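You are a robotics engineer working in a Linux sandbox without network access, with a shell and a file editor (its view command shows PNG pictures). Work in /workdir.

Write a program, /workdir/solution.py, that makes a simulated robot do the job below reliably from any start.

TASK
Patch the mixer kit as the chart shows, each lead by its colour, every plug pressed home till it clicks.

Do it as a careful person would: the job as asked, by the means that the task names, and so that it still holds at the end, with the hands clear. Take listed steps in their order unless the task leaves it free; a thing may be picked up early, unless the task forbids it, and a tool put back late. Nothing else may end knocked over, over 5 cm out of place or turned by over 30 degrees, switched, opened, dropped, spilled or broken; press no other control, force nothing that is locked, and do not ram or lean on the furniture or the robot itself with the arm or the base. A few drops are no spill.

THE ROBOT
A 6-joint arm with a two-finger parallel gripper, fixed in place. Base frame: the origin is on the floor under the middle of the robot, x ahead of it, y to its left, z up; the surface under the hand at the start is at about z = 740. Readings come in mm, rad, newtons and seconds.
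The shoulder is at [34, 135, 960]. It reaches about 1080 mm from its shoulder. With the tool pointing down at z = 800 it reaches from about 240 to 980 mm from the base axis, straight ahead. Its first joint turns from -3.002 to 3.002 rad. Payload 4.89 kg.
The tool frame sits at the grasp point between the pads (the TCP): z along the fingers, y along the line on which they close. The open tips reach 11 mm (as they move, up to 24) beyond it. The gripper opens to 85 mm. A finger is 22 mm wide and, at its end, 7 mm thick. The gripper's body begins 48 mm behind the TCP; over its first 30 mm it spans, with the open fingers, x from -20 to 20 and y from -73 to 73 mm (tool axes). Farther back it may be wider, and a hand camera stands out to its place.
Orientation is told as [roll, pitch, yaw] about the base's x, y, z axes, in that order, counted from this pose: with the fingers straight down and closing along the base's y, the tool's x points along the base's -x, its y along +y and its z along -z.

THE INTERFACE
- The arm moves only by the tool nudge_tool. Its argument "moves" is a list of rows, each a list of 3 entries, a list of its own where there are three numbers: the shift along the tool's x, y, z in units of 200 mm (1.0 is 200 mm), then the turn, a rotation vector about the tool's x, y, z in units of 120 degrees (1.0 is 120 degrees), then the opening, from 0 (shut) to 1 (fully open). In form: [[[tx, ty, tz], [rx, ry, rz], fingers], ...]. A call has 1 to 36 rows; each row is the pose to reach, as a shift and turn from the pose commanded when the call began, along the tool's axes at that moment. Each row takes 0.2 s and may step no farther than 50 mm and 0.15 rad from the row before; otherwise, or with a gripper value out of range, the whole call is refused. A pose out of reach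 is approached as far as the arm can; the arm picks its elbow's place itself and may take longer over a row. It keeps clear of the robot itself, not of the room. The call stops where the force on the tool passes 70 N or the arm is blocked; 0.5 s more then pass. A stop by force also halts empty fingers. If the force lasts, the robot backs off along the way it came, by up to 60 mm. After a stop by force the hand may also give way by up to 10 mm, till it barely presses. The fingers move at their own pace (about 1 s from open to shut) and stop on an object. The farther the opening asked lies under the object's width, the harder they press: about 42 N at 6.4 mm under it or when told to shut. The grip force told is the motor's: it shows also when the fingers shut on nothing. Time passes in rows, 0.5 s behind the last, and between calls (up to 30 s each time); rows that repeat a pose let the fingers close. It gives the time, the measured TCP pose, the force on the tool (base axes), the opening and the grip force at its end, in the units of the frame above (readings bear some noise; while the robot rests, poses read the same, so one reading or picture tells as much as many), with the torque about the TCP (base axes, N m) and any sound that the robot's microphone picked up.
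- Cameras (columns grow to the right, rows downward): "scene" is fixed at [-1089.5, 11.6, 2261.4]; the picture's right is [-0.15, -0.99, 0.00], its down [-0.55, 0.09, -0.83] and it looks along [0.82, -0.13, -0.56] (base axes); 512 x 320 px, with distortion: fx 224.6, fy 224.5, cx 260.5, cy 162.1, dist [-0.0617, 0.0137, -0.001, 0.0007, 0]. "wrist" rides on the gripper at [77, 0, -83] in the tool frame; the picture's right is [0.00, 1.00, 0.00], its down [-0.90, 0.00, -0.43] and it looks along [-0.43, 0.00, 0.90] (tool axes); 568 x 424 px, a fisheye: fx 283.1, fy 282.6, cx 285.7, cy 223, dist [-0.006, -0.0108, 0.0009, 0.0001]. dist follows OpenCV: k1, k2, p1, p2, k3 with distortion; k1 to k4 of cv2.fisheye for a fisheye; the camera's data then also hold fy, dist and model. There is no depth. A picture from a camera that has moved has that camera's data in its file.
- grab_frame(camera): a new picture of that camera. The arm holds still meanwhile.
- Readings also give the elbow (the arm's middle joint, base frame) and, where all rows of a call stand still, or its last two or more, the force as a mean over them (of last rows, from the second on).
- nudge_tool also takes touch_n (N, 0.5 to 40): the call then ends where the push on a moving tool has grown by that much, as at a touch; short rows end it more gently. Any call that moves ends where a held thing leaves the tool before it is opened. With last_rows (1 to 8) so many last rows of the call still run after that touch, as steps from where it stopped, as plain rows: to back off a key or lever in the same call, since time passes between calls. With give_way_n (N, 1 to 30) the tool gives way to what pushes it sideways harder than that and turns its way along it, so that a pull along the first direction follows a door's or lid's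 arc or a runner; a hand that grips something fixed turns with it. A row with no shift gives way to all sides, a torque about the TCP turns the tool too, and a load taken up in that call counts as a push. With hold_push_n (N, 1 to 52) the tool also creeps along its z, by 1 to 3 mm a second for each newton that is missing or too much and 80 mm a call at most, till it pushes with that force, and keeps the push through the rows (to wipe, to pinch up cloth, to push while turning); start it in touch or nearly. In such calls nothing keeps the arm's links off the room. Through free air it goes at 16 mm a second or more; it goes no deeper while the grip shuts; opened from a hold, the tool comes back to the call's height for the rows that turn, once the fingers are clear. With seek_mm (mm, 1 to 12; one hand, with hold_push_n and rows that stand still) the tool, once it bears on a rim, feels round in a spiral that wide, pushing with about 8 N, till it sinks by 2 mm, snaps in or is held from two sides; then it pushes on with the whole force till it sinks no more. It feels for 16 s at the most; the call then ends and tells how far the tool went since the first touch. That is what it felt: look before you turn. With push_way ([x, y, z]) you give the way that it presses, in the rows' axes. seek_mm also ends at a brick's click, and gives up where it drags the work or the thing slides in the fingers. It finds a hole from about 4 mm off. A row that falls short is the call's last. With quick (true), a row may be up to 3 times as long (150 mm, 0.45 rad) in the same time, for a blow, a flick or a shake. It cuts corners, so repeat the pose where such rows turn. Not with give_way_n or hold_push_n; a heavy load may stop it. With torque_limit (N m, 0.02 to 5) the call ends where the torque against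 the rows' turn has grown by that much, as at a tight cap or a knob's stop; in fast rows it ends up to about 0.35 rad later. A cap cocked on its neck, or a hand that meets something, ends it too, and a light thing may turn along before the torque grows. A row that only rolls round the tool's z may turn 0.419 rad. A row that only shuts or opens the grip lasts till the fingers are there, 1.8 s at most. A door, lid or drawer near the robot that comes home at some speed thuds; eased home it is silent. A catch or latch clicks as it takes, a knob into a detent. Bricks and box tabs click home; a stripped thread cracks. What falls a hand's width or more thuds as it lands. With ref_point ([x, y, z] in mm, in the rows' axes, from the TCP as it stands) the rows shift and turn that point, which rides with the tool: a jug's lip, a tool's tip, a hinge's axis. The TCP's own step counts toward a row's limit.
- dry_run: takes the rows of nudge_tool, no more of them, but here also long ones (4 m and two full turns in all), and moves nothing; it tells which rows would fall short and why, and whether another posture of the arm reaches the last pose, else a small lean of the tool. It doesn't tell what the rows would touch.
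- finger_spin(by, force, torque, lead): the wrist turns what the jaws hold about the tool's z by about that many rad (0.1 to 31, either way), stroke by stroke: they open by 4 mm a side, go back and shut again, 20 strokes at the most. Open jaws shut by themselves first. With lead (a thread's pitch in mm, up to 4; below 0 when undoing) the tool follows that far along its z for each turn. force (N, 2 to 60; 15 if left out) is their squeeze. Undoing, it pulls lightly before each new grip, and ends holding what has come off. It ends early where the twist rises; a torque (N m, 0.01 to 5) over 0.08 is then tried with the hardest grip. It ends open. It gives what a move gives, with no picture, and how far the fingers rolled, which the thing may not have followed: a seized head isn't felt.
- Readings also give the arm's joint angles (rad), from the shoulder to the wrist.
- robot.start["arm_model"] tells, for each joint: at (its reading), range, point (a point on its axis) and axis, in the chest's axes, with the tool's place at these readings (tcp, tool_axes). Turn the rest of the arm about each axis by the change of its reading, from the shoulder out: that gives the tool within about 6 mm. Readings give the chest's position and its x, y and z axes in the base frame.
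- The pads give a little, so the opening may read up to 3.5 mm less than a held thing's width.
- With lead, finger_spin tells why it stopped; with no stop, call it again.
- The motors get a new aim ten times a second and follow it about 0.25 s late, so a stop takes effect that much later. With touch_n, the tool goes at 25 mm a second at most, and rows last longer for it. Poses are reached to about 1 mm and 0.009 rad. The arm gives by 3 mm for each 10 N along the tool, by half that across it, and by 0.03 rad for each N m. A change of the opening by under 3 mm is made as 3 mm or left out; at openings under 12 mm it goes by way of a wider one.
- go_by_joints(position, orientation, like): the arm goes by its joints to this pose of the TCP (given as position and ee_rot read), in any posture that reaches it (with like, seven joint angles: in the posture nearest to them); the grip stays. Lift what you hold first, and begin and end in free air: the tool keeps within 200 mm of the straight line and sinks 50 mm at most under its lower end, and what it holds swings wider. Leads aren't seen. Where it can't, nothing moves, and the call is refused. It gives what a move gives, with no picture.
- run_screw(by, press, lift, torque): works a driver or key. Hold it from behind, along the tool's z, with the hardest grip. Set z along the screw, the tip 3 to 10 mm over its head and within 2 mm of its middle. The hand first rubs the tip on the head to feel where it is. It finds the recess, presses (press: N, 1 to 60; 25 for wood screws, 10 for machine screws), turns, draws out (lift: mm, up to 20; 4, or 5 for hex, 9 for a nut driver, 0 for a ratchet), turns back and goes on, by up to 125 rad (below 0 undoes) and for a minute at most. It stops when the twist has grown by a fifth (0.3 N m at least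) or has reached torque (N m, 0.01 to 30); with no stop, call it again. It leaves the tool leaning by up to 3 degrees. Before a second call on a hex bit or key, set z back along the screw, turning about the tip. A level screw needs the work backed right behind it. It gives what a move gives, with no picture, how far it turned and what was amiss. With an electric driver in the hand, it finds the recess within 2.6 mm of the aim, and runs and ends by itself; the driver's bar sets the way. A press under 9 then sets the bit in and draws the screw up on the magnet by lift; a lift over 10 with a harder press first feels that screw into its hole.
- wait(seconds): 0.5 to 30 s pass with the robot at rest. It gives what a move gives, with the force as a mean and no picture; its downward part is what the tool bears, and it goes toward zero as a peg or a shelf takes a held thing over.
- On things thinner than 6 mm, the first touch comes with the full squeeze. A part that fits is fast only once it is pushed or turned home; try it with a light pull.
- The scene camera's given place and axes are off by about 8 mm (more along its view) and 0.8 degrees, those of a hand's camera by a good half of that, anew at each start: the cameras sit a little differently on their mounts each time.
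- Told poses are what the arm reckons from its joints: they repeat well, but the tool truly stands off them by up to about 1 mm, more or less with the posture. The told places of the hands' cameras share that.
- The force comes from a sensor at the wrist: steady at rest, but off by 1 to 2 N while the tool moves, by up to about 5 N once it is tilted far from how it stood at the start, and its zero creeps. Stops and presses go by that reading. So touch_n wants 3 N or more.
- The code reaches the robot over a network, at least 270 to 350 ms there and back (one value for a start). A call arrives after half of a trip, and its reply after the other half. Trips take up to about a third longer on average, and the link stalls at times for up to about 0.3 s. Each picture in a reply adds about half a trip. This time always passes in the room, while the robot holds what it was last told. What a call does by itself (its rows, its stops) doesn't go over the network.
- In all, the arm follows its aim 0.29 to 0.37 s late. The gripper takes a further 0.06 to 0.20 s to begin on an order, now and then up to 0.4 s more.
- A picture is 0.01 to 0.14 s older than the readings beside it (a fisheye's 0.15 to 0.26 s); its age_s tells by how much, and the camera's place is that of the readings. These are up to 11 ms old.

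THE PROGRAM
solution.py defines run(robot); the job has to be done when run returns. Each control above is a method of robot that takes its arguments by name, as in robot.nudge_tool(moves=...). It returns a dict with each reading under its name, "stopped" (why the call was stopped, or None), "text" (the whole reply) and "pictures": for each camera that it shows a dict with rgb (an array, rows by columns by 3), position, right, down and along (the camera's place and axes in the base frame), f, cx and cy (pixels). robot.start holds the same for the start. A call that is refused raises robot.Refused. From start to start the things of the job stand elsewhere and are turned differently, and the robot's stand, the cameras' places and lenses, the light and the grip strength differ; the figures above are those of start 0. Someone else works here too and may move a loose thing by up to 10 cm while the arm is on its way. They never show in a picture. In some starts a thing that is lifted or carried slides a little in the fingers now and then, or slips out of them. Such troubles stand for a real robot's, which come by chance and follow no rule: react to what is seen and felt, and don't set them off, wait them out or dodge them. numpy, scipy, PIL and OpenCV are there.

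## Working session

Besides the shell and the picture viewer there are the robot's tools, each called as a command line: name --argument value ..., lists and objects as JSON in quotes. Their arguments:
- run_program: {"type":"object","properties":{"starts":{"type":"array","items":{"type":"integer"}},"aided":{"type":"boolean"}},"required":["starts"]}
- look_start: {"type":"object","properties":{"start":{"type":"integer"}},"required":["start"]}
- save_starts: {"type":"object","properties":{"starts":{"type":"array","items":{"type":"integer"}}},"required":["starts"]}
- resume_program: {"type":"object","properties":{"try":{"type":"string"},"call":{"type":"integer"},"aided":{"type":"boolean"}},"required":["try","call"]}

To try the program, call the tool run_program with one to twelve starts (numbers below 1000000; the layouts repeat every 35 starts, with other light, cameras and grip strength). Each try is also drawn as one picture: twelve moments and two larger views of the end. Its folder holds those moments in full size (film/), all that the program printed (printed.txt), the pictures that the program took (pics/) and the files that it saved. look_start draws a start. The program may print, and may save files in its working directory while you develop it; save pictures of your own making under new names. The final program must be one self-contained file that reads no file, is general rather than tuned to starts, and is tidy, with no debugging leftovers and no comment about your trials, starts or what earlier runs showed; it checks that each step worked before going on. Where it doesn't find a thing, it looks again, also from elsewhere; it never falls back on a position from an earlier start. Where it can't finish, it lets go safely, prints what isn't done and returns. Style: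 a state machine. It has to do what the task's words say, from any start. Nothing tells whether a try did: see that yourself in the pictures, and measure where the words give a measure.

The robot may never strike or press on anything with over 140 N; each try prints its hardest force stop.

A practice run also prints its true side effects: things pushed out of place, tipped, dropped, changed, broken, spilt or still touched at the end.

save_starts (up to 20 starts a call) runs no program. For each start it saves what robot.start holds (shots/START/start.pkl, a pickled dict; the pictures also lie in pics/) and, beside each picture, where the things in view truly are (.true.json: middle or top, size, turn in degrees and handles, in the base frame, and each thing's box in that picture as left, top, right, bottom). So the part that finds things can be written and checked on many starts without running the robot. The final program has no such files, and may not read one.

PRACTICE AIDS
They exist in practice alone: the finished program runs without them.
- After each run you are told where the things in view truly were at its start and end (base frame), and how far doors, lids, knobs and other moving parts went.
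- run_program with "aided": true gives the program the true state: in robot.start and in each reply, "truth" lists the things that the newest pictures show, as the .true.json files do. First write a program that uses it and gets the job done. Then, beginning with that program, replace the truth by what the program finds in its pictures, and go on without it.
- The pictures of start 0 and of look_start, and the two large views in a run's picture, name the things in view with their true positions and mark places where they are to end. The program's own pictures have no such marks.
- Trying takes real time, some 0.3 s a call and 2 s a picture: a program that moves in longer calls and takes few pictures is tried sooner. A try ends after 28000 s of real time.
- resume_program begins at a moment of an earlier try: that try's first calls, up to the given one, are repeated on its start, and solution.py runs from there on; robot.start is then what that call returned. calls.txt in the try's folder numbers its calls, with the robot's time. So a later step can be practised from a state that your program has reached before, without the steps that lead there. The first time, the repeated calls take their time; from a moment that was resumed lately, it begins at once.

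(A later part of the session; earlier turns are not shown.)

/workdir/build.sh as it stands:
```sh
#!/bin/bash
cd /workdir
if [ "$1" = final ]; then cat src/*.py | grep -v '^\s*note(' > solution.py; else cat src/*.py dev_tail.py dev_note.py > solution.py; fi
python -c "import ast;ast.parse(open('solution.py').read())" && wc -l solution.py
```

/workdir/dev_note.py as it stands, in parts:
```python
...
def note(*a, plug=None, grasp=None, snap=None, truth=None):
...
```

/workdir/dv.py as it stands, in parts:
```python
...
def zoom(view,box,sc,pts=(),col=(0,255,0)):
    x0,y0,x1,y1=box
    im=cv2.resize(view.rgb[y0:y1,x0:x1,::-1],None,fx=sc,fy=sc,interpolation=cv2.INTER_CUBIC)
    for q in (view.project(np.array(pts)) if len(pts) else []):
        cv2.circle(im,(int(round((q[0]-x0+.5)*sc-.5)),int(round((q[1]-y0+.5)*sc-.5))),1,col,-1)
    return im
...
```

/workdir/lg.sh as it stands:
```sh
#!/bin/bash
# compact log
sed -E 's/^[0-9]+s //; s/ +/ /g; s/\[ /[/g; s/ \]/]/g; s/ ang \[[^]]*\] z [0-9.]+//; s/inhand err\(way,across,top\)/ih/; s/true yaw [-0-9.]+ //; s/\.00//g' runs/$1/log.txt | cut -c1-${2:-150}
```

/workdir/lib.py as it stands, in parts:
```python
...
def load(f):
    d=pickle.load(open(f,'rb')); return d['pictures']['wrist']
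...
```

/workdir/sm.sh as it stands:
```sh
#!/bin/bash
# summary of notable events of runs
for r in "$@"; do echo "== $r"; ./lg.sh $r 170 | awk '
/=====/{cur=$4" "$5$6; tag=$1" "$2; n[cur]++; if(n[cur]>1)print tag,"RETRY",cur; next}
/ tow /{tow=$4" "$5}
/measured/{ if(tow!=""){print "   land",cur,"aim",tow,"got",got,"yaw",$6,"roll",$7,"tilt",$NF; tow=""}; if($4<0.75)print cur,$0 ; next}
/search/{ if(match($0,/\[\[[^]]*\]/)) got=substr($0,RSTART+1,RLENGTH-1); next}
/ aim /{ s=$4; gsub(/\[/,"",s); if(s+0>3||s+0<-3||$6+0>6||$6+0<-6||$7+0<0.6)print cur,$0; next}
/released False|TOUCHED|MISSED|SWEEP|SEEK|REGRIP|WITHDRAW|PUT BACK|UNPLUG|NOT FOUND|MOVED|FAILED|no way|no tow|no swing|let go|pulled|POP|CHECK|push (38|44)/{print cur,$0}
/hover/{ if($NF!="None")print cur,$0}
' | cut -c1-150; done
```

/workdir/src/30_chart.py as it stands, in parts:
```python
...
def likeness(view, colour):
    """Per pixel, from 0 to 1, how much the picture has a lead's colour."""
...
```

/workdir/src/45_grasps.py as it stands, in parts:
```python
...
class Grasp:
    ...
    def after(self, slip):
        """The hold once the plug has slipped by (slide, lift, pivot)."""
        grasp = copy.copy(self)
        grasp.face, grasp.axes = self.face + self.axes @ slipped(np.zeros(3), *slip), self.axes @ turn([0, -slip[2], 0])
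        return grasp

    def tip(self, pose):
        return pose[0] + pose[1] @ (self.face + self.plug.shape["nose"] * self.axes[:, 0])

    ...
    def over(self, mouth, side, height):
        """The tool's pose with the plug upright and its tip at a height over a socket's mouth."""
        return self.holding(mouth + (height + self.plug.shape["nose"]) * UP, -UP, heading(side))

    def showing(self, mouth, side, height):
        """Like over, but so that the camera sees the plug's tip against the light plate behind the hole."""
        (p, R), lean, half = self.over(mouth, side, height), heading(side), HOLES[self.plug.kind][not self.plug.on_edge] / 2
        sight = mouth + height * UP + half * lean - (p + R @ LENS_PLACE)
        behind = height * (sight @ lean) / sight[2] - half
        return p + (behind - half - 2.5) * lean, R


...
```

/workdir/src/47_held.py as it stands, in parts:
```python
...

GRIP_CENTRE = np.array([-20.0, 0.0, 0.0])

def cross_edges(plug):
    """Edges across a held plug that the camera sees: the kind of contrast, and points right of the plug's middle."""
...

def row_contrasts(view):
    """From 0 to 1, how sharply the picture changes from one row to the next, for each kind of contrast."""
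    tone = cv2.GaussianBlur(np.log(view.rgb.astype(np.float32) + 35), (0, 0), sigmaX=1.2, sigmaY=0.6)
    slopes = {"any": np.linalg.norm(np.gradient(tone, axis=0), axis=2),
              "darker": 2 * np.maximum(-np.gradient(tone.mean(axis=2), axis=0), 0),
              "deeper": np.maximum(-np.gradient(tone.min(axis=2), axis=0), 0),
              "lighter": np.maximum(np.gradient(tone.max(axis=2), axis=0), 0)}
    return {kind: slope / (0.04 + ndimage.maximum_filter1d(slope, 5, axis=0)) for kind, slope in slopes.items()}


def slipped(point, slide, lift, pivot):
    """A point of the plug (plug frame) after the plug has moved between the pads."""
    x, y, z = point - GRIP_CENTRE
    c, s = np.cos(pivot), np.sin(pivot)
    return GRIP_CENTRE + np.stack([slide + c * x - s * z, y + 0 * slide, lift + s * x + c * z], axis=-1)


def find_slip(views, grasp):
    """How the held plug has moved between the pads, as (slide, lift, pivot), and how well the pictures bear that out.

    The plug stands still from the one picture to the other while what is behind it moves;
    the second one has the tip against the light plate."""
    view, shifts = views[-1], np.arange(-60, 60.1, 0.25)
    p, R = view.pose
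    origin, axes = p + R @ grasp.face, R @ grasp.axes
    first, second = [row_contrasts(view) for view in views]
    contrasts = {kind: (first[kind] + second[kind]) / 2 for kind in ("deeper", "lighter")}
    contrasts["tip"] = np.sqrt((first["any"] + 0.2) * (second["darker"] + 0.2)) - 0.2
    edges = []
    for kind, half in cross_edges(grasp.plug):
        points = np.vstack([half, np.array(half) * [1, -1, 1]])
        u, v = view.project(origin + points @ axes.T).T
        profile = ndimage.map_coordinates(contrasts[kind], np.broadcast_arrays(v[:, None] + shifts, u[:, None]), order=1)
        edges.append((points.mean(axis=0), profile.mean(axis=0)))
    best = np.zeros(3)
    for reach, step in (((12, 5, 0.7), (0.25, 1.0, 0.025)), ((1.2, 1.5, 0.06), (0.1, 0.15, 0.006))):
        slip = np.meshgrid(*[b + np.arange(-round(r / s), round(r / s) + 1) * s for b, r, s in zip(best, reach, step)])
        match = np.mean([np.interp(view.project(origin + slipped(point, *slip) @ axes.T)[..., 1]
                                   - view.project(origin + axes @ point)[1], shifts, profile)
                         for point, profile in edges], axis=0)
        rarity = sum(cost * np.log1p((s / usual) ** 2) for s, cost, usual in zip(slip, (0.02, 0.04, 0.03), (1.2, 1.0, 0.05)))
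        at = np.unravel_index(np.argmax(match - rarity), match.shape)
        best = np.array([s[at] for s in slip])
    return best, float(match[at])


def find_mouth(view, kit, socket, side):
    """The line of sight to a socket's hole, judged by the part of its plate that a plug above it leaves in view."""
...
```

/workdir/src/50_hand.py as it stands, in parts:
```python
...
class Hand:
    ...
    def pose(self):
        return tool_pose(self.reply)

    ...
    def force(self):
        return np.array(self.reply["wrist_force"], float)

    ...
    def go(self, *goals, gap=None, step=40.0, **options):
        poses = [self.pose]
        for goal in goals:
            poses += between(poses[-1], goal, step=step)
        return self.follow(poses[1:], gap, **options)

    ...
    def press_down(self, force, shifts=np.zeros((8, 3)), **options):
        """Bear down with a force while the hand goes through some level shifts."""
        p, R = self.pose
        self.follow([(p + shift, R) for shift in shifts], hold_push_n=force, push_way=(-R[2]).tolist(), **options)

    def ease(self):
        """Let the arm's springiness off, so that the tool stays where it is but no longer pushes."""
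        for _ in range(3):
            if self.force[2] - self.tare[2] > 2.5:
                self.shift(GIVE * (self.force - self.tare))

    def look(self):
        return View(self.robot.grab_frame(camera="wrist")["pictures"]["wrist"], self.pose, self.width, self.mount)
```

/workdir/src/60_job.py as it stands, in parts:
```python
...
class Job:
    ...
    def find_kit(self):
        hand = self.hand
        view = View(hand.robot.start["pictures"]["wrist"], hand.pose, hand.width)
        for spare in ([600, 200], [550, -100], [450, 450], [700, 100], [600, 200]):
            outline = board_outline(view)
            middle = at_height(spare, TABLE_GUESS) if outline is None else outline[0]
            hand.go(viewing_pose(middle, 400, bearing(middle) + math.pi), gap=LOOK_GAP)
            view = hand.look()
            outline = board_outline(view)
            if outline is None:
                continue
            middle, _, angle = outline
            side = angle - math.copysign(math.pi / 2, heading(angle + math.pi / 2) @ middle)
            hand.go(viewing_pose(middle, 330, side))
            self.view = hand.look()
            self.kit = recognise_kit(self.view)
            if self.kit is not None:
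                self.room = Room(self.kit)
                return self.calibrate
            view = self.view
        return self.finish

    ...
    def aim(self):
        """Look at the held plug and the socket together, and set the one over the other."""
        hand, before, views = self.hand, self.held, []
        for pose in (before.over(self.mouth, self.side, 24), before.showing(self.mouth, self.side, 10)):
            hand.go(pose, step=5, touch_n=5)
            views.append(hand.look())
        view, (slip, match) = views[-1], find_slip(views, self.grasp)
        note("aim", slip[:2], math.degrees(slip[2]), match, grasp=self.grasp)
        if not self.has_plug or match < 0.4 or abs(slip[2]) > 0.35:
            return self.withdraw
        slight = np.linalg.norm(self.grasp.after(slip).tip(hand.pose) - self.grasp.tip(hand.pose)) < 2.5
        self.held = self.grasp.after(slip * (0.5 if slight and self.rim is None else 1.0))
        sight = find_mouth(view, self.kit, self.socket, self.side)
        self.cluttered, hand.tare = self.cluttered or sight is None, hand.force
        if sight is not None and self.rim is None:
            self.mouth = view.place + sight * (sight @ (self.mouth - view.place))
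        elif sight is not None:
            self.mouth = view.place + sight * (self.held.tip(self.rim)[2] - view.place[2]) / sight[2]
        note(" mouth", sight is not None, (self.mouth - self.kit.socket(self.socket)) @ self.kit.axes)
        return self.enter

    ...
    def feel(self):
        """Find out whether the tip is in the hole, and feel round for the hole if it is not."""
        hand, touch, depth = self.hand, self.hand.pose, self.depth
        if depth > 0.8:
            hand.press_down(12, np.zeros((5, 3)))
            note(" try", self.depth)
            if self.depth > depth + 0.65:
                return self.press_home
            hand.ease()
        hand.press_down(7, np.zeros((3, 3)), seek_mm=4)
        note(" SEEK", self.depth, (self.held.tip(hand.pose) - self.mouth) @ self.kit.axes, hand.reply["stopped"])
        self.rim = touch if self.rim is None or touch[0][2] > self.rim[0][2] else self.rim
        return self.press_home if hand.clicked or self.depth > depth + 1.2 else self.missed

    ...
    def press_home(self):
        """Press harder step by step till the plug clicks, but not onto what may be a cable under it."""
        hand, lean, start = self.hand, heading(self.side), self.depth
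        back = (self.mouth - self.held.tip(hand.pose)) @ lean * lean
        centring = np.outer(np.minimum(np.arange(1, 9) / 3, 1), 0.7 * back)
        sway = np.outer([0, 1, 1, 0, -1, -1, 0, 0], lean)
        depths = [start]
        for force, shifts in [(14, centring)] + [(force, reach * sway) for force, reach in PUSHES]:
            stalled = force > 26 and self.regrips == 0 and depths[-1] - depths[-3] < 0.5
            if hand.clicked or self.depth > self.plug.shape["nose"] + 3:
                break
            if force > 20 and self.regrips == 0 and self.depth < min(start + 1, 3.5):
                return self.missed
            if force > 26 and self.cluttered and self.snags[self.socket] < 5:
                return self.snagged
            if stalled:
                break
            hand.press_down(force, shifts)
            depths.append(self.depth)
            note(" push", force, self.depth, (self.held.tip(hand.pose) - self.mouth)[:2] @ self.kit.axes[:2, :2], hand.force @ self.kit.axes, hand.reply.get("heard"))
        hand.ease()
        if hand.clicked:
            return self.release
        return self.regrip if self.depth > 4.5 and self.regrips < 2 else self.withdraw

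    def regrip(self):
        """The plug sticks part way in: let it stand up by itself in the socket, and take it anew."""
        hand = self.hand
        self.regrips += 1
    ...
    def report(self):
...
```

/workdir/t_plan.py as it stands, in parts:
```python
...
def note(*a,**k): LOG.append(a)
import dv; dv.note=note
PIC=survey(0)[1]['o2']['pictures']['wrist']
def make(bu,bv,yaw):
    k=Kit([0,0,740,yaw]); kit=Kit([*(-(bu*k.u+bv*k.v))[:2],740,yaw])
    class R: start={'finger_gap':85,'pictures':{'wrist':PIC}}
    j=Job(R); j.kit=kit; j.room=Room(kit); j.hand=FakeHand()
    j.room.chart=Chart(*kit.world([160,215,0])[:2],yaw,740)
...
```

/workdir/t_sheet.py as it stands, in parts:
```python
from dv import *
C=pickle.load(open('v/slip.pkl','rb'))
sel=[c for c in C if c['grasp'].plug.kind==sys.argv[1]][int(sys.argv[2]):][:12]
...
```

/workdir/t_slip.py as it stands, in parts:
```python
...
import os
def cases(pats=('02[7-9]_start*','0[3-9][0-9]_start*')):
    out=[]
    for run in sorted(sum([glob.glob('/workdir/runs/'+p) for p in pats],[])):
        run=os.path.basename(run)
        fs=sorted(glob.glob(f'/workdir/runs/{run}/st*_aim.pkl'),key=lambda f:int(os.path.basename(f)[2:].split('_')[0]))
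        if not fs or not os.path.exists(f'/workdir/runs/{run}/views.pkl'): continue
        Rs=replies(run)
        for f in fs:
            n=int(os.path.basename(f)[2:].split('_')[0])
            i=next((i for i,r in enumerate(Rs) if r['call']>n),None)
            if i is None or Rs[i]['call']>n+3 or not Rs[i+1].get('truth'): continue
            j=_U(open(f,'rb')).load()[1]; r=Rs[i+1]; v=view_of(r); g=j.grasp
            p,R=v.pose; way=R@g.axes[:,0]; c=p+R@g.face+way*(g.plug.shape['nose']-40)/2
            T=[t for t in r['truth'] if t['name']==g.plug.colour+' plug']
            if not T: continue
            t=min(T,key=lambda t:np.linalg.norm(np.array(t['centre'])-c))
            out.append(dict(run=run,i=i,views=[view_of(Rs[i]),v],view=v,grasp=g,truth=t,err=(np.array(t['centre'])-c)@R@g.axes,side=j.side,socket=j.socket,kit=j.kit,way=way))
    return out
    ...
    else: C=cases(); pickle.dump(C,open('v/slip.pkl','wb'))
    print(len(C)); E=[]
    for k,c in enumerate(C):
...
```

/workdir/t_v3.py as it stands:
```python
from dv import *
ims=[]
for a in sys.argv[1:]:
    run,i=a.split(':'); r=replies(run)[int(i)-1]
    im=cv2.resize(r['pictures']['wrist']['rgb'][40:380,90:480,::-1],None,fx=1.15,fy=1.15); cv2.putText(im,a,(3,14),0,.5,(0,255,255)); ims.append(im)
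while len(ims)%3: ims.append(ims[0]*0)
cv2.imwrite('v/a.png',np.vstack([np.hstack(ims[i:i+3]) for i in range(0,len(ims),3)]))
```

```bash
cd /workdir && python - <<'EOF'
s=open('t_slip.py').read()
s=s[:s.index("    print(len(C)); E=[]")]+'''    def report(C,quiet=False):
        E=[]
        for k,c in enumerate(C):
            g=c['grasp']; slip,m=find_slip(c['views'],g); R=c['view'].pose[1]; w=R@g.after(slip).axes[:,0]
            est=math.degrees(math.acos(-w[2])); ce=slipped(np.array([(g.plug.shape['nose']-40)/2,0,0]),*slip)[0]-(g.plug.shape['nose']-40)/2
            E.append([est-c['truth']['tilt'],ce-c['err'][0],m])
            if not quiet and (abs(E[-1][0])>3.5 or abs(E[-1][1])>1.8 or m<0.56):
                print(k,c['run'],c['i'],c['socket'],g.plug.colour,'slip',slip[:2].round(1),round(math.degrees(slip[2]),1),round(m,2),'est',round(est),'true',c['truth']['tilt'],c['err'].round(1))
        E=np.array(E); print(len(C),'rms',np.sqrt(np.mean(E**2,0)),'mean',E.mean(0))
    report(C)
'''
s=s.replace("pats=('02[7-9]_start*','0[3-9][0-9]_start*')","pats=('02[7-8]_start*','0[3-9][0-9]_start*')")
open('t_slip.py','w').write(s)
EOF
time python t_slip.py
```

```text
46 027_start8 77 CAMERA C blue slip [0.7 0.4] 6.5 0.8 est 3 true 10 [ 0.3 -0.5 -0.2]
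61 028_start12 32 PROGRAM black slip [-0.5  0. ] 1.1 0.5 est 1 true 2 [-1.4  0.3 -1.1]
79 028_start31 20 NETWORK green slip [-2.  -0.2] 12.5 0.7 est 12 true 21 [ 1.2  0.4 -3.1]
80 028_start31 26 NETWORK green slip [-1.  -0.2] 3.9 0.76 est 4 true 4 [ 1.  -0.6  0.4]
94 028_start9 90 IN 2 red slip [1.8 0.3] 19.4 0.68 est 19 true 3 [ 0.8  0.  -0.5]
95 028_start9 100 CAMERA C blue slip [3.4 0.3] 21.5 0.74 est 22 true 4 [1.4 0.6 0.6]
117 031_start16 77 IN 1 blue slip [-1.  -0.2] -2.2 0.52 est 2 true 6 [-7.8  0.6 -1.7]
118 031_start17 13 ROUTER green slip [-1.  -0.2] -1.4 0.8 est 1 true 1 [ 0.9 -0.5 -0.3]
125 031_start17 59 IN 2 red slip [-1.5  0.2] 1.8 0.67 est 2 true 5 [ 0.5  0.1 -2.2]
137 031_start18 87 IN 1 blue slip [-0.1  0.2] 1.1 0.55 est 1 true 1 [ 1.1  0.5 -0.7]
148 031_start19 87 IN 1 blue slip [-6.2  0.2] -0.7 0.48 est 0 true 11 [-3.6 -0.6 -2.5]
158 031_start9 84 IN 1 blue slip [3.8 0. ] -21.5 0.65 est 21 true 9 [-6.5 -0.3 -3.5]
160 rms [2.7  1.33 0.73] mean [ 0.09 -0.4   0.72]
real	0m16.720s
user	0m15.579s
sys	0m1.185s
```

```bash
cd /workdir && cat > t_slipw.py <<'EOF'
from dv import *
C=pickle.load(open('v/slip.pkl','rb')); cols=[]
for k in map(int,sys.argv[1:]):
    c=C[k]; g=c['grasp']; slip,m=find_slip(c['views'],g); col=[]
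    for v in c['views']:
        p,R=v.pose; a=g.after(slip)
        pts=[p+R@(a.face+a.axes@np.array([x,s,z])) for _,h in cross_edges(g.plug) for x,y,z in h[:1] for s in (-9,9)]
        im=zoom(v,(258,185,314,315),3.6,pts); cv2.putText(im,str(k),(3,14),0,.5,(0,255,255)); col.append(im)
    cols.append(np.vstack(col))
cv2.imwrite('v/a.png',np.hstack(cols))
EOF
python t_slipw.py 93 94 95 117 148 158 79
```

```text
(no output)
```

View /workdir/v/a.png

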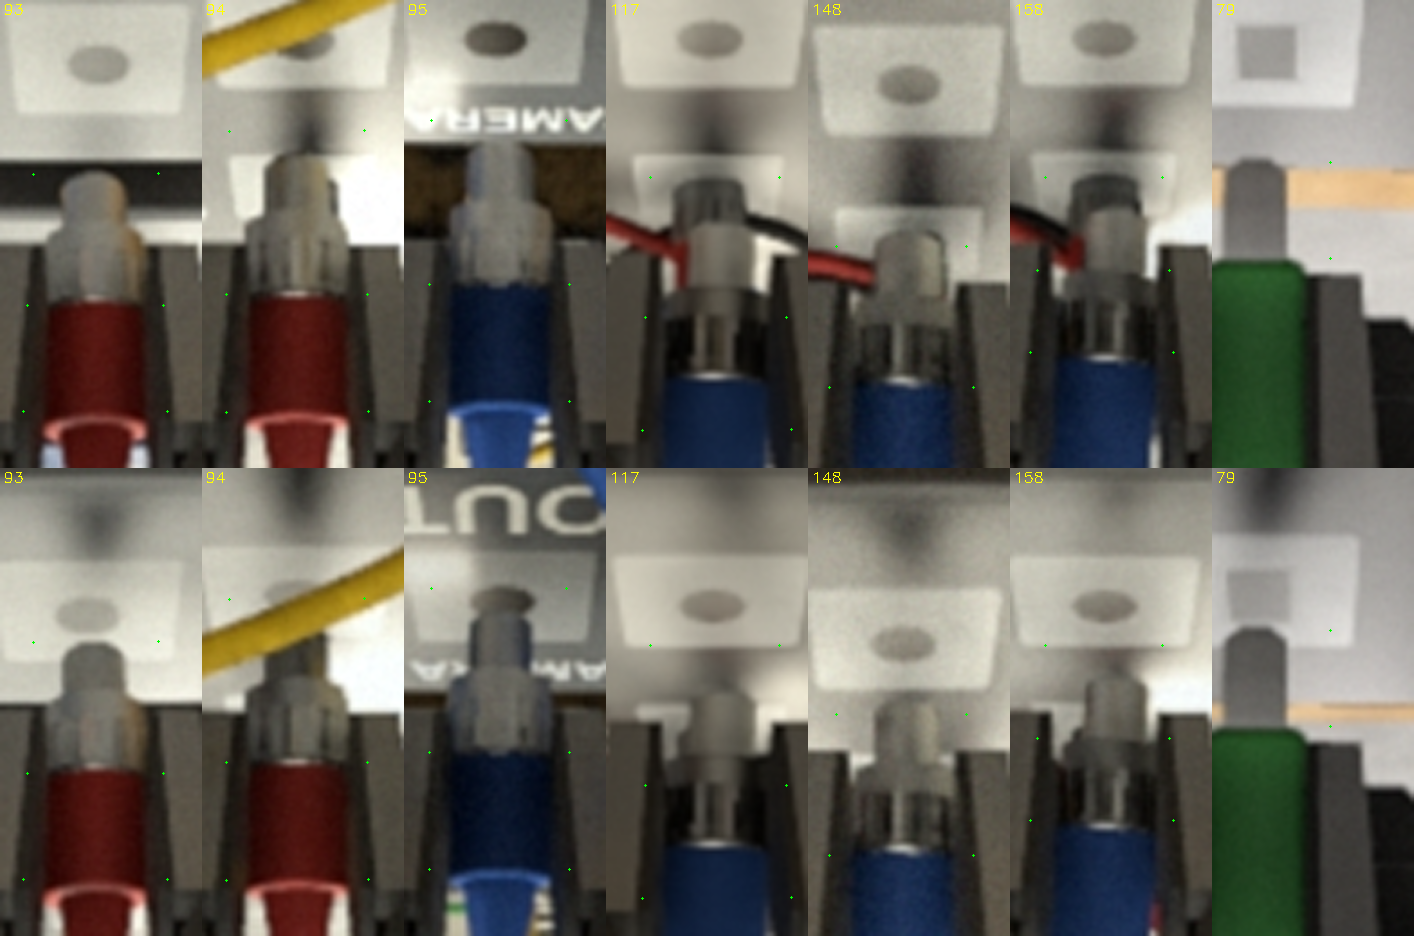

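```bash
cd /workdir && python - <<'EOF'
s=open('src/47_held.py').read()
s=s.replace('''def row_contrasts(view):
    """From 0 to 1, how sharply the picture changes from one row to the next, for each kind of contrast."""
''','''def row_contrasts(view, colour):
    """From 0 to 1, how sharply the picture changes from one row to the next, for each kind of contrast."""
''')
s=s.replace('''    return {kind: slope / (0.04 + ndimage.maximum_filter1d(slope, 5, axis=0)) for kind, slope in slopes.items()}
''','''    contrasts = {kind: slope / (0.04 + ndimage.maximum_filter1d(slope, 5, axis=0)) for kind, slope in slopes.items()}
    if colour != "black":
        coloured = cv2.blur(likeness(view, colour), (5, 3))
        contrasts["deeper"] = np.clip(np.roll(coloured, -4, axis=0) - np.roll(coloured, 4, axis=0), 0, 1) * (A0 + contrasts["deeper"])
    return contrasts
''')
s=s.replace("[row_contrasts(view) for view in views]","[row_contrasts(view, grasp.plug.colour) for view in views]")
s=s.replace("(0.02, 0.04, 0.03), (1.2, 1.0, 0.05)","COSTS, (1.2, 1.0, 0.05)")
s=s.replace("GRIP_CENTRE = np","A0, COSTS = 0.3, (0.02, 0.04, 0.03)\nGRIP_CENTRE = np")
open('src/47_held.py','w').write(s)
s=open('t_slip.py').read()
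s=s.replace("    report(C)\n","""    import dv
    if len(sys.argv)>2:
        for a in eval(sys.argv[2]):
            dv.A0,dv.COSTS=a[0],a[1:]; print(a,end=' '); report(C,True)
    else: report(C)
""")
open('t_slip.py','w').write(s)
EOF
python t_slip.py c; python t_slip.py c '[(0.3,0.02,0.04,0.05),(0.3,0.015,0.04,0.04),(0.0,0.02,0.04,0.04),(0.6,0.02,0.04,0.04),(0.3,0.02,0.06,0.045)]'
```

```text
46 027_start8 77 CAMERA C blue slip [0.8 0.2] 7.2 0.89 est 2 true 10 [ 0.3 -0.5 -0.2]
61 028_start12 32 PROGRAM black slip [-0.5  0. ] 1.1 0.5 est 1 true 2 [-1.4  0.3 -1.1]
79 028_start31 20 NETWORK green slip [-2.  -0.2] 12.5 0.8 est 12 true 21 [ 1.2  0.4 -3.1]
80 028_start31 26 NETWORK green slip [-1.  -0.2] 3.9 0.86 est 4 true 4 [ 1.  -0.6  0.4]
83 028_start31 48 CAMERA B yellow slip [-0.6 -0.2] -1.1 0.8 est 1 true 1 [ 1.2  0.7 -0.7]
94 028_start9 90 IN 2 red slip [1.8 0.3] 19.4 0.78 est 19 true 3 [ 0.8  0.  -0.5]
95 028_start9 100 CAMERA C blue slip [3.4 0.3] 21.5 0.84 est 22 true 4 [1.4 0.6 0.6]
117 031_start16 77 IN 1 blue slip [-9.1  0.2] 1.1 0.6 est 1 true 6 [-7.8  0.6 -1.7]
118 031_start17 13 ROUTER green slip [-1.  -0.2] -1.4 0.9 est 1 true 1 [ 0.9 -0.5 -0.3]
125 031_start17 59 IN 2 red slip [-1.5  0.2] 1.8 0.77 est 2 true 5 [ 0.5  0.1 -2.2]
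148 031_start19 87 IN 1 blue slip [-6.2  0. ] -0.4 0.58 est 0 true 11 [-3.6 -0.6 -2.5]
158 031_start9 84 IN 1 blue slip [-8.4 -0.2] 1.4 0.59 est 2 true 9 [-6.5 -0.3 -3.5]
160 rms [2.61 0.94 0.8 ] mean [-0.05 -0.53  0.8 ]
(0.3, 0.02, 0.04, 0.05) 160 rms [1.87 0.94 0.8 ] mean [-0.38 -0.56  0.79]
(0.3, 0.015, 0.04, 0.04) 160 rms [2.59 0.95 0.8 ] mean [-0.12 -0.54  0.79]
(0.0, 0.02, 0.04, 0.04) 160 rms [2.58 0.94 0.72] mean [-0.11 -0.54  0.72]
(0.6, 0.02, 0.04, 0.04) 160 rms [2.58 0.94 0.88] mean [-0.11 -0.53  0.87]
(0.3, 0.02, 0.06, 0.045) 160 rms [2.29 0.95 0.8 ] mean [-0.25 -0.54  0.79]
```

```bash
cd /workdir && python t_slip.py c '[(0.0,0.02,0.04,0.05),(0.0,0.02,0.04,0.06),(0.15,0.02,0.04,0.055)]' && python - <<'EOF'
s=open('src/47_held.py').read()
s=s.replace("A0, COSTS = 0.3, (0.02, 0.04, 0.03)\n","").replace("COSTS, (1.2","(0.02, 0.04, 0.05), (1.2")
s=s.replace('''        contrasts["deeper"] = np.clip(np.roll(coloured, -4, axis=0) - np.roll(coloured, 4, axis=0), 0, 1) * (A0 + contrasts["deeper"])
''','''        contrasts["deeper"] *= np.clip(np.roll(coloured, -4, axis=0) - np.roll(coloured, 4, axis=0), 0, 1)
''')
open('src/47_held.py','w').write(s)
s=open('src/60_job.py').read()
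old=s[s.index('        hand, before, views = self.hand, self.held, []'):s.index('        sight = find_mouth(view')]
new='''        hand = self.hand
        for _ in range(2):
            before, views = self.held, []
            for pose in (before.over(self.mouth, self.side, 24), before.showing(self.mouth, self.side, 10)):
                hand.go(pose, step=5, touch_n=5)
                views.append(hand.look())
            view, (slip, match) = views[-1], find_slip(views, self.grasp)
            note("aim", slip[:2], math.degrees(slip[2]), match, grasp=self.grasp)
            if not self.has_plug or match < 0.4 or abs(slip[2]) > 0.35:
                return self.withdraw
            slight = np.linalg.norm(self.grasp.after(slip).tip(hand.pose) - self.grasp.tip(hand.pose)) < 2.5
            self.held = self.grasp.after(slip * (0.5 if slight and self.rim is None else 1.0))
            if np.linalg.norm(self.held.tip(hand.pose) - before.tip(hand.pose)) < 4.0:
                break
'''
s=s.replace(old,new)
old=s[s.index("        depths = [start]\n"):s.index("        return self.regrip if self.depth > 4.5")]
new=old.replace("        depths = [start]\n","        depths, last = [start], 14\n").replace("            depths.append(self.depth)\n","            depths, last = depths + [self.depth], force\n").replace('''        hand.ease()
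        if hand.clicked:
            return self.release
''','''        if hand.clicked:
            hand.press_down(min(last, 26), np.zeros((5, 3)))
            note(" follow", self.depth, hand.force[2])
        hand.ease()
        if hand.clicked:
            return self.release
''')
s=s.replace(old,new)
open('src/60_job.py','w').write(s)
EOF
python t_slip.py c | tail -12; ./build.sh
```

```text
(0.0, 0.02, 0.04, 0.05) 160 rms [1.86 0.94 0.72] mean [-0.38 -0.56  0.72]
(0.0, 0.02, 0.04, 0.06) 160 rms [2.05 0.96 0.72] mean [-0.57 -0.58  0.71]
(0.15, 0.02, 0.04, 0.055) 160 rms [1.9  0.94 0.76] mean [-0.43 -0.56  0.75]
61 028_start12 32 PROGRAM black slip [-0.5  0. ] 1.1 0.5 est 1 true 2 [-1.4  0.3 -1.1]
79 028_start31 20 NETWORK green slip [-2.2 -0.2] 11.8 0.69 est 12 true 21 [ 1.2  0.4 -3.1]
80 028_start31 26 NETWORK green slip [-1.1  0.2] 3.2 0.75 est 3 true 4 [ 1.  -0.6  0.4]
94 028_start9 90 IN 2 red slip [-0.2  0.3] 2.2 0.52 est 2 true 3 [ 0.8  0.  -0.5]
95 028_start9 100 CAMERA C blue slip [2.  0.3] 9.3 0.66 est 10 true 4 [1.4 0.6 0.6]
117 031_start16 77 IN 1 blue slip [-9.1  0.2] 1.1 0.5 est 1 true 6 [-7.8  0.6 -1.7]
118 031_start17 13 ROUTER green slip [-0.9 -0.3] -1.1 0.8 est 1 true 1 [ 0.9 -0.5 -0.3]
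125 031_start17 59 IN 2 red slip [-1.4  0. ] 2.1 0.67 est 2 true 5 [ 0.5  0.1 -2.2]
137 031_start18 87 IN 1 blue slip [-0.1  0.2] 1.1 0.55 est 1 true 1 [ 1.1  0.5 -0.7]
148 031_start19 87 IN 1 blue slip [-6.2  0. ] -0.3 0.48 est 0 true 11 [-3.6 -0.6 -2.5]
158 031_start9 84 IN 1 blue slip [-8.5  0.2] 1.1 0.48 est 1 true 9 [-6.5 -0.3 -3.5]
160 rms [1.86 0.94 0.72] mean [-0.38 -0.56  0.72]
1937 solution.py
```

run_program --starts '[20,21,22,23,24,25]' --aided true

```text
start 20: the program ran to its end; ended at 702 s after 368 calls; force stops 0; side effects: none; picture: runs/033_start20/film.png
truly, at the start (base frame, mm): red lead middle [209.0, 750.0, 743.0]; red plug middle [262.0, 644.0, 747.0], turned -143.0 degrees; red plug middle [297.0, 671.0, 747.0], turned -143.0 degrees; yellow lead middle [310.0, 835.0, 743.0]; yellow plug middle [340.0, 719.0, 747.0], turned -155.0 degrees; yellow plug middle [379.0, 738.0, 747.0], turned -155.0 degrees; blue lead middle [74.0, 589.0, 743.0]; blue plug middle [173.0, 524.0, 747.0], turned -113.0 degrees; blue plug middle [190.0, 565.0, 747.0], turned -113.0 degrees; black lead middle [845.0, 256.0, 743.0]; black plug middle [768.0, 346.0, 746.0], turned 30.0 degrees; black plug middle [806.0, 368.0, 746.0], turned 30.0 degrees; green lead middle [664.0, 74.0, 743.0]; green plug middle [597.0, 174.0, 746.0], turned 23.0 degrees; green plug middle [638.0, 191.0, 746.0], turned 23.0 degrees
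truly, at the end (base frame, mm): red lead middle [415.0, 530.0, 806.0]; red plug middle [310.0, 531.0, 795.0], turned 44.0 degrees; red plug middle [474.0, 541.0, 807.0], turned -153.0 degrees; yellow lead middle [482.0, 458.0, 833.0]; yellow plug middle [367.0, 474.0, 795.0], turned 36.0 degrees; yellow plug middle [511.0, 505.0, 807.0], turned 92.0 degrees; blue lead middle [470.0, 491.0, 855.0]; blue plug middle [424.0, 418.0, 795.0], turned 135.0 degrees; blue plug middle [437.0, 578.0, 807.0], turned 59.0 degrees; black lead middle [507.0, 469.0, 825.0]; black plug middle [484.0, 357.0, 796.0], turned 136.0 degrees; black plug middle [552.0, 464.0, 808.0], turned -44.0 degrees; green lead middle [542.0, 362.0, 864.0]; green plug middle [545.0, 296.0, 794.0], turned 136.0 degrees; green plug middle [593.0, 422.0, 806.0], turned -46.0 degrees; patch chart middle [651.0, 687.0, 873.0], turned -53.0 degrees
END 10

start 21: the program ran to its end; ended at 703 s after 361 calls; force stops 0; side effects: none; picture: runs/033_start21/film.png
truly, at the start (base frame, mm): red lead middle [194.0, 712.0, 743.0]; red plug middle [277.0, 627.0, 747.0], turned -125.0 degrees; red plug middle [302.0, 663.0, 747.0], turned -125.0 degrees; yellow lead middle [287.0, 781.0, 743.0]; yellow plug middle [387.0, 716.0, 747.0], turned -112.0 degrees; yellow plug middle [404.0, 756.0, 747.0], turned -112.0 degrees; blue lead middle [134.0, 474.0, 743.0]; blue plug middle [232.0, 407.0, 747.0], turned -114.0 degrees; blue plug middle [250.0, 447.0, 747.0], turned -114.0 degrees; black lead middle [882.0, 261.0, 743.0]; black plug middle [767.0, 290.0, 746.0], turned 65.0 degrees; black plug middle [786.0, 330.0, 746.0], turned 65.0 degrees; green lead middle [770.0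, 118.0, 743.0]; green plug middle [655.0, 156.0, 746.0], turned 61.0 degrees; green plug middle [677.0, 194.0, 746.0], turned 61.0 degrees
truly, at the end (base frame, mm): red lead middle [452.0, 492.0, 806.0]; red plug middle [346.0, 496.0, 795.0], turned 45.0 degrees; red plug middle [510.0, 506.0, 807.0], turned -130.0 degrees; yellow lead middle [498.0, 446.0, 808.0]; yellow plug middle [403.0, 439.0, 795.0], turned 45.0 degrees; yellow plug middle [546.0, 469.0, 807.0], turned -110.0 degrees; blue lead middle [493.0, 480.0, 833.0]; blue plug middle [473.0, 543.0, 807.0], turned -121.0 degrees; blue plug middle [459.0, 383.0, 795.0], turned 134.0 degrees; black lead middle [524.0, 401.0, 824.0]; black plug middle [520.0, 322.0, 796.0], turned 136.0 degrees; black plug middle [587.0, 429.0, 808.0], turned -46.0 degrees; green lead middle [656.0, 314.0, 827.0]; green plug middle [628.0, 387.0, 806.0], turned 135.0 degrees; green plug middle [581.0, 261.0, 794.0], turned 135.0 degrees; patch chart middle [794.0, 563.0, 873.0], turned -39.0 degrees
END 10

start 22: the program ran to its end; ended at 947 s after 446 calls; force stops 0; side effects: none; picture: runs/033_start22/film.png
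truly, at the start (base frame, mm): red lead middle [298.0, 810.0, 743.0]; red plug middle [351.0, 704.0, 747.0], turned -144.0 degrees; red plug middle [387.0, 730.0, 747.0], turned -144.0 degrees; yellow lead middle [338.0, 869.0, 743.0]; yellow plug middle [409.0, 773.0, 747.0], turned -132.0 degrees; yellow plug middle [438.0, 806.0, 747.0], turned -132.0 degrees; blue lead middle [240.0, 720.0, 743.0]; blue plug middle [304.0, 621.0, 747.0], turned -137.0 degrees; blue plug middle [336.0, 651.0, 747.0], turned -137.0 degrees; black lead middle [913.0, 279.0, 743.0]; green lead middle [661.0, 75.0, 743.0]; green plug middle [601.0, 180.0, 746.0], turned 19.0 degrees; green plug middle [643.0, 194.0, 746.0], turned 19.0 degrees
truly, at the end (base frame, mm): red lead middle [526.0, 555.0, 829.0]; red plug middle [580.0, 577.0, 807.0], turned -68.0 degrees; red plug middle [417.0, 566.0, 795.0], turned 46.0 degrees; yellow lead middle [584.0, 525.0, 824.0]; yellow plug middle [473.0, 510.0, 795.0], turned 51.0 degrees; yellow plug middle [617.0, 541.0, 807.0], turned -104.0 degrees; blue lead middle [564.0, 529.0, 832.0]; blue plug middle [543.0, 613.0, 807.0], turned -162.0 degrees; blue plug middle [530.0, 454.0, 795.0], turned 132.0 degrees; black lead middle [604.0, 502.0, 828.0]; black plug middle [590.0, 393.0, 796.0], turned 137.0 degrees; black plug middle [658.0, 500.0, 808.0], turned -44.0 degrees; green lead middle [729.0, 384.0, 829.0]; green plug middle [699.0, 458.0, 806.0], turned 135.0 degrees; green plug middle [651.0, 332.0, 794.0], turned 135.0 degrees; patch chart middle [705.0, 730.0, 873.0], turned -43.0 degrees
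END 10

start 23: the program ran to its end; ended at 661 s after 345 calls; force stops 0; side effects: none; picture: runs/033_start23/film.png
truly, at the start (base frame, mm): red lead middle [171.0, 719.0, 743.0]; red plug middle [261.0, 643.0, 747.0], turned -119.0 degrees; red plug middle [283.0, 681.0, 747.0], turned -120.0 degrees; yellow lead middle [272.0, 818.0, 743.0]; yellow plug middle [369.0, 749.0, 747.0], turned -115.0 degrees; yellow plug middle [387.0, 788.0, 747.0], turned -115.0 degrees; blue lead middle [103.0, 645.0, 743.0]; blue plug middle [147.0, 535.0, 747.0], turned -148.0 degrees; blue plug middle [184.0, 558.0, 747.0], turned -148.0 degrees; black lead middle [789.0, 206.0, 743.0]; black plug middle [693.0, 275.0, 746.0], turned 44.0 degrees; black plug middle [725.0, 305.0, 746.0], turned 43.0 degrees; green lead middle [611.0, 65.0, 743.0]; green plug middle [540.0, 162.0, 746.0], turned 26.0 degrees; green plug middle [580.0, 181.0, 746.0], turned 26.0 degrees
truly, at the end (base frame, mm): red lead middle [420.0, 580.0, 827.0]; red plug middle [474.0, 542.0, 807.0], turned -108.0 degrees; red plug middle [311.0, 531.0, 795.0], turned 46.0 degrees; yellow lead middle [467.0, 474.0, 808.0]; yellow plug middle [367.0, 474.0, 795.0], turned 46.0 degrees; yellow plug middle [511.0, 505.0, 807.0], turned -178.0 degrees; blue lead middle [470.0, 510.0, 831.0]; blue plug middle [437.0, 579.0, 807.0], turned -144.0 degrees; blue plug middle [424.0, 418.0, 795.0], turned 134.0 degrees; black lead middle [549.0, 413.0, 838.0]; black plug middle [484.0, 357.0, 796.0], turned 134.0 degrees; black plug middle [552.0, 464.0, 808.0], turned 136.0 degrees; green lead middle [623.0, 350.0, 829.0]; green plug middle [593.0, 423.0, 806.0], turned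 135.0 degrees; green plug middle [545.0, 297.0, 794.0], turned 135.0 degrees; patch chart middle [703.0, 622.0, 873.0], turned -42.0 degrees
END 10

start 24: the program ran to its end; ended at 1720 s after 934 calls; force stops 2, the hardest at 95 N; side effects: none; picture: runs/033_start24/film.png
truly, at the start (base frame, mm): red lead middle [257.0, 696.0, 743.0]; red plug middle [318.0, 595.0, 747.0], turned -139.0 degrees; red plug middle [351.0, 624.0, 747.0], turned -139.0 degrees; yellow lead middle [345.0, 768.0, 743.0]; yellow plug middle [447.0, 707.0, 747.0], turned -111.0 degrees; blue lead middle [147.0, 550.0, 743.0]; blue plug middle [248.0, 489.0, 747.0], turned -110.0 degrees; blue plug middle [264.0, 530.0, 747.0], turned -110.0 degrees; black lead middle [868.0, 131.0, 744.0]; black plug middle [773.0, 202.0, 746.0], turned 43.0 degrees; black plug middle [801.0, 227.0, 746.0], turned 48.0 degrees; green lead middle [820.0, 105.0, 744.0]; green plug middle [700.0, 113.0, 746.0], turned 75.0 degrees; green plug middle [709.0, 151.0, 746.0], turned 78.0 degrees
truly, at the end (base frame, mm): red lead middle [598.0, 431.0, 835.0]; red plug middle [512.0, 417.0, 773.0], turned 2.0 degrees; red plug middle [545.0, 472.0, 808.0], turned -129.0 degrees; yellow lead middle [697.0, 377.0, 830.0]; yellow plug middle [582.0, 433.0, 810.0], turned 47.0 degrees; yellow plug middle [764.0, 436.0, 747.0], turned -121.0 degrees; blue lead middle [550.0, 440.0, 841.0]; blue plug middle [495.0, 348.0, 795.0], turned 136.0 degrees; blue plug middle [508.0, 508.0, 807.0], turned -146.0 degrees; black lead middle [632.0, 321.0, 835.0]; black plug middle [555.0, 287.0, 796.0], turned 134.0 degrees; black plug middle [623.0, 393.0, 808.0], turned 136.0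 degrees; green lead middle [618.0, 264.0, 823.0]; green plug middle [616.0, 226.0, 794.0], turned 134.0 degrees; green plug middle [663.0, 352.0, 806.0], turned 135.0 degrees; patch chart middle [773.0, 588.0, 873.0], turned -43.0 degrees
Not plugged in: the yellow lead in CAMERA B, the yellow lead in IN 3, the red lead in CAMERA A, the red lead in IN 2
END 6

start 25: the program ran to its end; ended at 721 s after 365 calls; force stops 0; side effects: none; picture: runs/033_start25/film.png
truly, at the start (base frame, mm): red lead middle [190.0, 795.0, 743.0]; red plug middle [267.0, 705.0, 747.0], turned -129.0 degrees; red plug middle [295.0, 739.0, 747.0], turned -129.0 degrees; yellow lead middle [380.0, 842.0, 743.0]; blue lead middle [89.0, 568.0, 743.0]; blue plug middle [182.0, 494.0, 747.0], turned -118.0 degrees; blue plug middle [203.0, 533.0, 747.0], turned -118.0 degrees; black lead middle [830.0, 234.0, 743.0]; black plug middle [723.0, 286.0, 746.0], turned 53.0 degrees; black plug middle [750.0, 322.0, 746.0], turned 53.0 degrees; green lead middle [636.0, 145.0, 743.0]; green plug middle [523.0, 187.0, 746.0], turned 59.0 degrees; green plug middle [546.0, 224.0, 746.0], turned 59.0 degrees
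truly, at the end (base frame, mm): red lead middle [453.0, 559.0, 827.0]; red plug middle [346.0, 566.0, 795.0], turned 47.0 degrees; red plug middle [510.0, 577.0, 807.0], turned -149.0 degrees; yellow lead middle [498.0, 513.0, 808.0]; yellow plug middle [403.0, 510.0, 795.0], turned 49.0 degrees; yellow plug middle [547.0, 540.0, 807.0], turned -138.0 degrees; blue lead middle [492.0, 551.0, 832.0]; blue plug middle [472.0, 614.0, 807.0], turned -141.0 degrees; blue plug middle [459.0, 454.0, 795.0], turned 135.0 degrees; black lead middle [582.0, 454.0, 837.0]; black plug middle [520.0, 392.0, 796.0], turned 133.0 degrees; black plug middle [585.0, 500.0, 809.0], turned 135.0 degrees; green lead middle [613.0, 453.0, 828.0]; green plug middle [628.0, 458.0, 806.0], turned 135.0 degrees; green plug middle [580.0, 332.0, 794.0], turned 135.0 degrees; patch chart middle [750.0, 620.0, 873.0], turned -56.0 degrees
END 10
```

```bash
cd /workdir; ./sm.sh 033_start{20,21,22,23,25} | sed -E 's/stopped in row.*/stopped/' | grep -v "  land\|RETRY"; ./lg.sh 033_start25 170 | awk '/===== black PROGRAM/{p=1} /===== yellow CAMERA/{p=0} p' | grep -v "rolls\|litter"| sed -E 's/stopped in row.*/stopped/'; grep -n "passed\|70 N\|blocked" runs/033_start24/replies.txt | cut -c1-250
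```

```text
== 033_start20
black PROGRAM #33 c135 aim [-0.2 0.1] -1.09 0.57 | ih [0.5 0.4 -0.6] tilt 1
yellow CAMERAB #37 c161 let go 14.40 stopped
== 033_start21
black ENCODER #25 c101 let go 20.10 None
black PROGRAM #37 c162 SEEK 3.41 [-0.3 0.7 -3.4] None
== 033_start22
black ENCODER #25 c101 let go 19.90 None
black PROGRAM #38 c160 aim [-1. 0.] 0.69 0.54 | ih [0.7 -0.2 0.7] tilt 1
yellow CAMERAB #42 c187 let go 14.50 stopped
yellow IN3 #55 c243 aim [-3.1 0.1] 4.30 0.63 | ih [1. 0. -3.6] tilt 8
yellow IN3 #55 c250 SWEEP 1
yellow IN3 #57 c260 aim [-3.2 0.1] 7.91 0.60 | ih [0.2 0.2 -2.2] tilt 6
yellow IN3 #57 c267 SWEEP 2
yellow IN3 #59 c277 aim [-4.9 0.1] 1.78 0.49 | ih [-0.3 0.7 -3.] tilt 7
yellow IN3 #59 c280 SEEK 2.06 [1.3 -0.1 -2.1] None
yellow IN3 #59 c284 SWEEP 3
yellow IN3 #61 c293 aim [-5.8 -0.1] 0.40 0.49 | ih [-2. 0.1 -2.7] tilt 6
yellow IN3 #63 c297 aim [-6.2 -0.1] -2.52 0.51 | ih [-2.6 1. -3.2] tilt 5
yellow IN3 #63 c300 SEEK 3.26 [0.2 0.3 -3.3] None
blue IN1 #87 c421 aim [-2.9 0.] 8.19 0.76 | ih [-1.6 -0.1 -1.9] tilt 3
blue IN1 #89 c425 aim [-3.5 0.4] 3.21 0.66 | ih [-1.4 -0.2 -2.1] tilt 5
== 033_start23
black PROGRAM #32 c132 no swing
yellow IN3 #44 c196 TOUCHED [0.3 0.5 2.4] [2.2 0.5 -1.5]
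blue IN1 #70 c326 aim [0.1 -0.1] -0.69 0.58 | ih [0.8 0.1 -0.9] tilt 0
== 033_start25
green NETWORK #20 c72 TOUCHED [-0.2 0.4 1.3] [-0.5 -2.5 1.]
black PROGRAM #32 c135 no swing
black PROGRAM #34 c150 push 38 11.98 [0.2 0.9] [0.9 -1.1 36.6] snap
blue CAMERAC #70 c319 aim [0. 0.3] 0.69 0.58 | ih [0.1 0.6 -0.5] tilt 0
blue IN1 #76 c347 aim [0.5 0.4] 2.81 0.59 | ih [-0.3 -0.5 0.6] tilt 2
#28 c121 ===== black PROGRAM
#29 c124 search [335.9 -276.8] [[320. -149.]] [5.72]
#31 c130 measured 0.90 2 -90.02 -0.51 | err [0. -0.3 -0.7] tilt 78
#31 c130 grasp 60 32 False False
#32 c135 gripped 19.90 35.80 | err [-0. 0. -0.7] tilt 78
#32 c135 no swing
#32 c137 hover 90 19.90 [0.5 -1.6 0.3] None
#34 c141 aim [-1.1 -0.1] 4.30 0.74 | ih [-1.1 -0.3 1.] tilt 4
#34 c141 mouth True [-0.2 -0.1 0.2]
#34 c143 enter 1.98 [1.8 -1.3 -0.8]
#34 c144 try 3.56
#34 c145 push 14 4.06 [0.4 -0.6] [2.9 -2.3 13.4] None
#34 c146 push 20 6.10 [0.1 -0.7] [2.8 -2.6 19.] None
#34 c147 push 26 7.07 [0.1 -0.5] [2.7 -2.8 25.5] None
#34 c148 push 26 7.17 [0. -0.5] [2.5 -3. 26.9] None
#34 c149 push 32 8.28 [-0.5 0.4] [-0.5 -2.6 32.7] None
#34 c150 push 38 11.98 [0.2 0.9] [0.9 -1.1 36.6] snap
#34 c151 follow 12.06 26.70
#34 c155 released True [0.3 -1.6 -0.6] None 234.81
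224:394 nudge_tool 36 [-47.1 -41.8 -58.8] {} | [449.1, 419.9, 1230.7] [-3.0, -2.3, 2.5] 0.0 pop, thud stopped in row 14: the force on the tool passed its limit at 76 N (the readings are from after the stop); the commanded pose is now the measured one
434:810 nudge_tool 36 [ 413.9    2.9 -201.3] {} | [498.2, 219.6, 1170.0] [-7.5, -2.1, -4.5] 0.0 None stopped in row 33: the force on the tool passed its limit at 95 N (the readings are from after the stop); the commanded pose is now the measured one 
```

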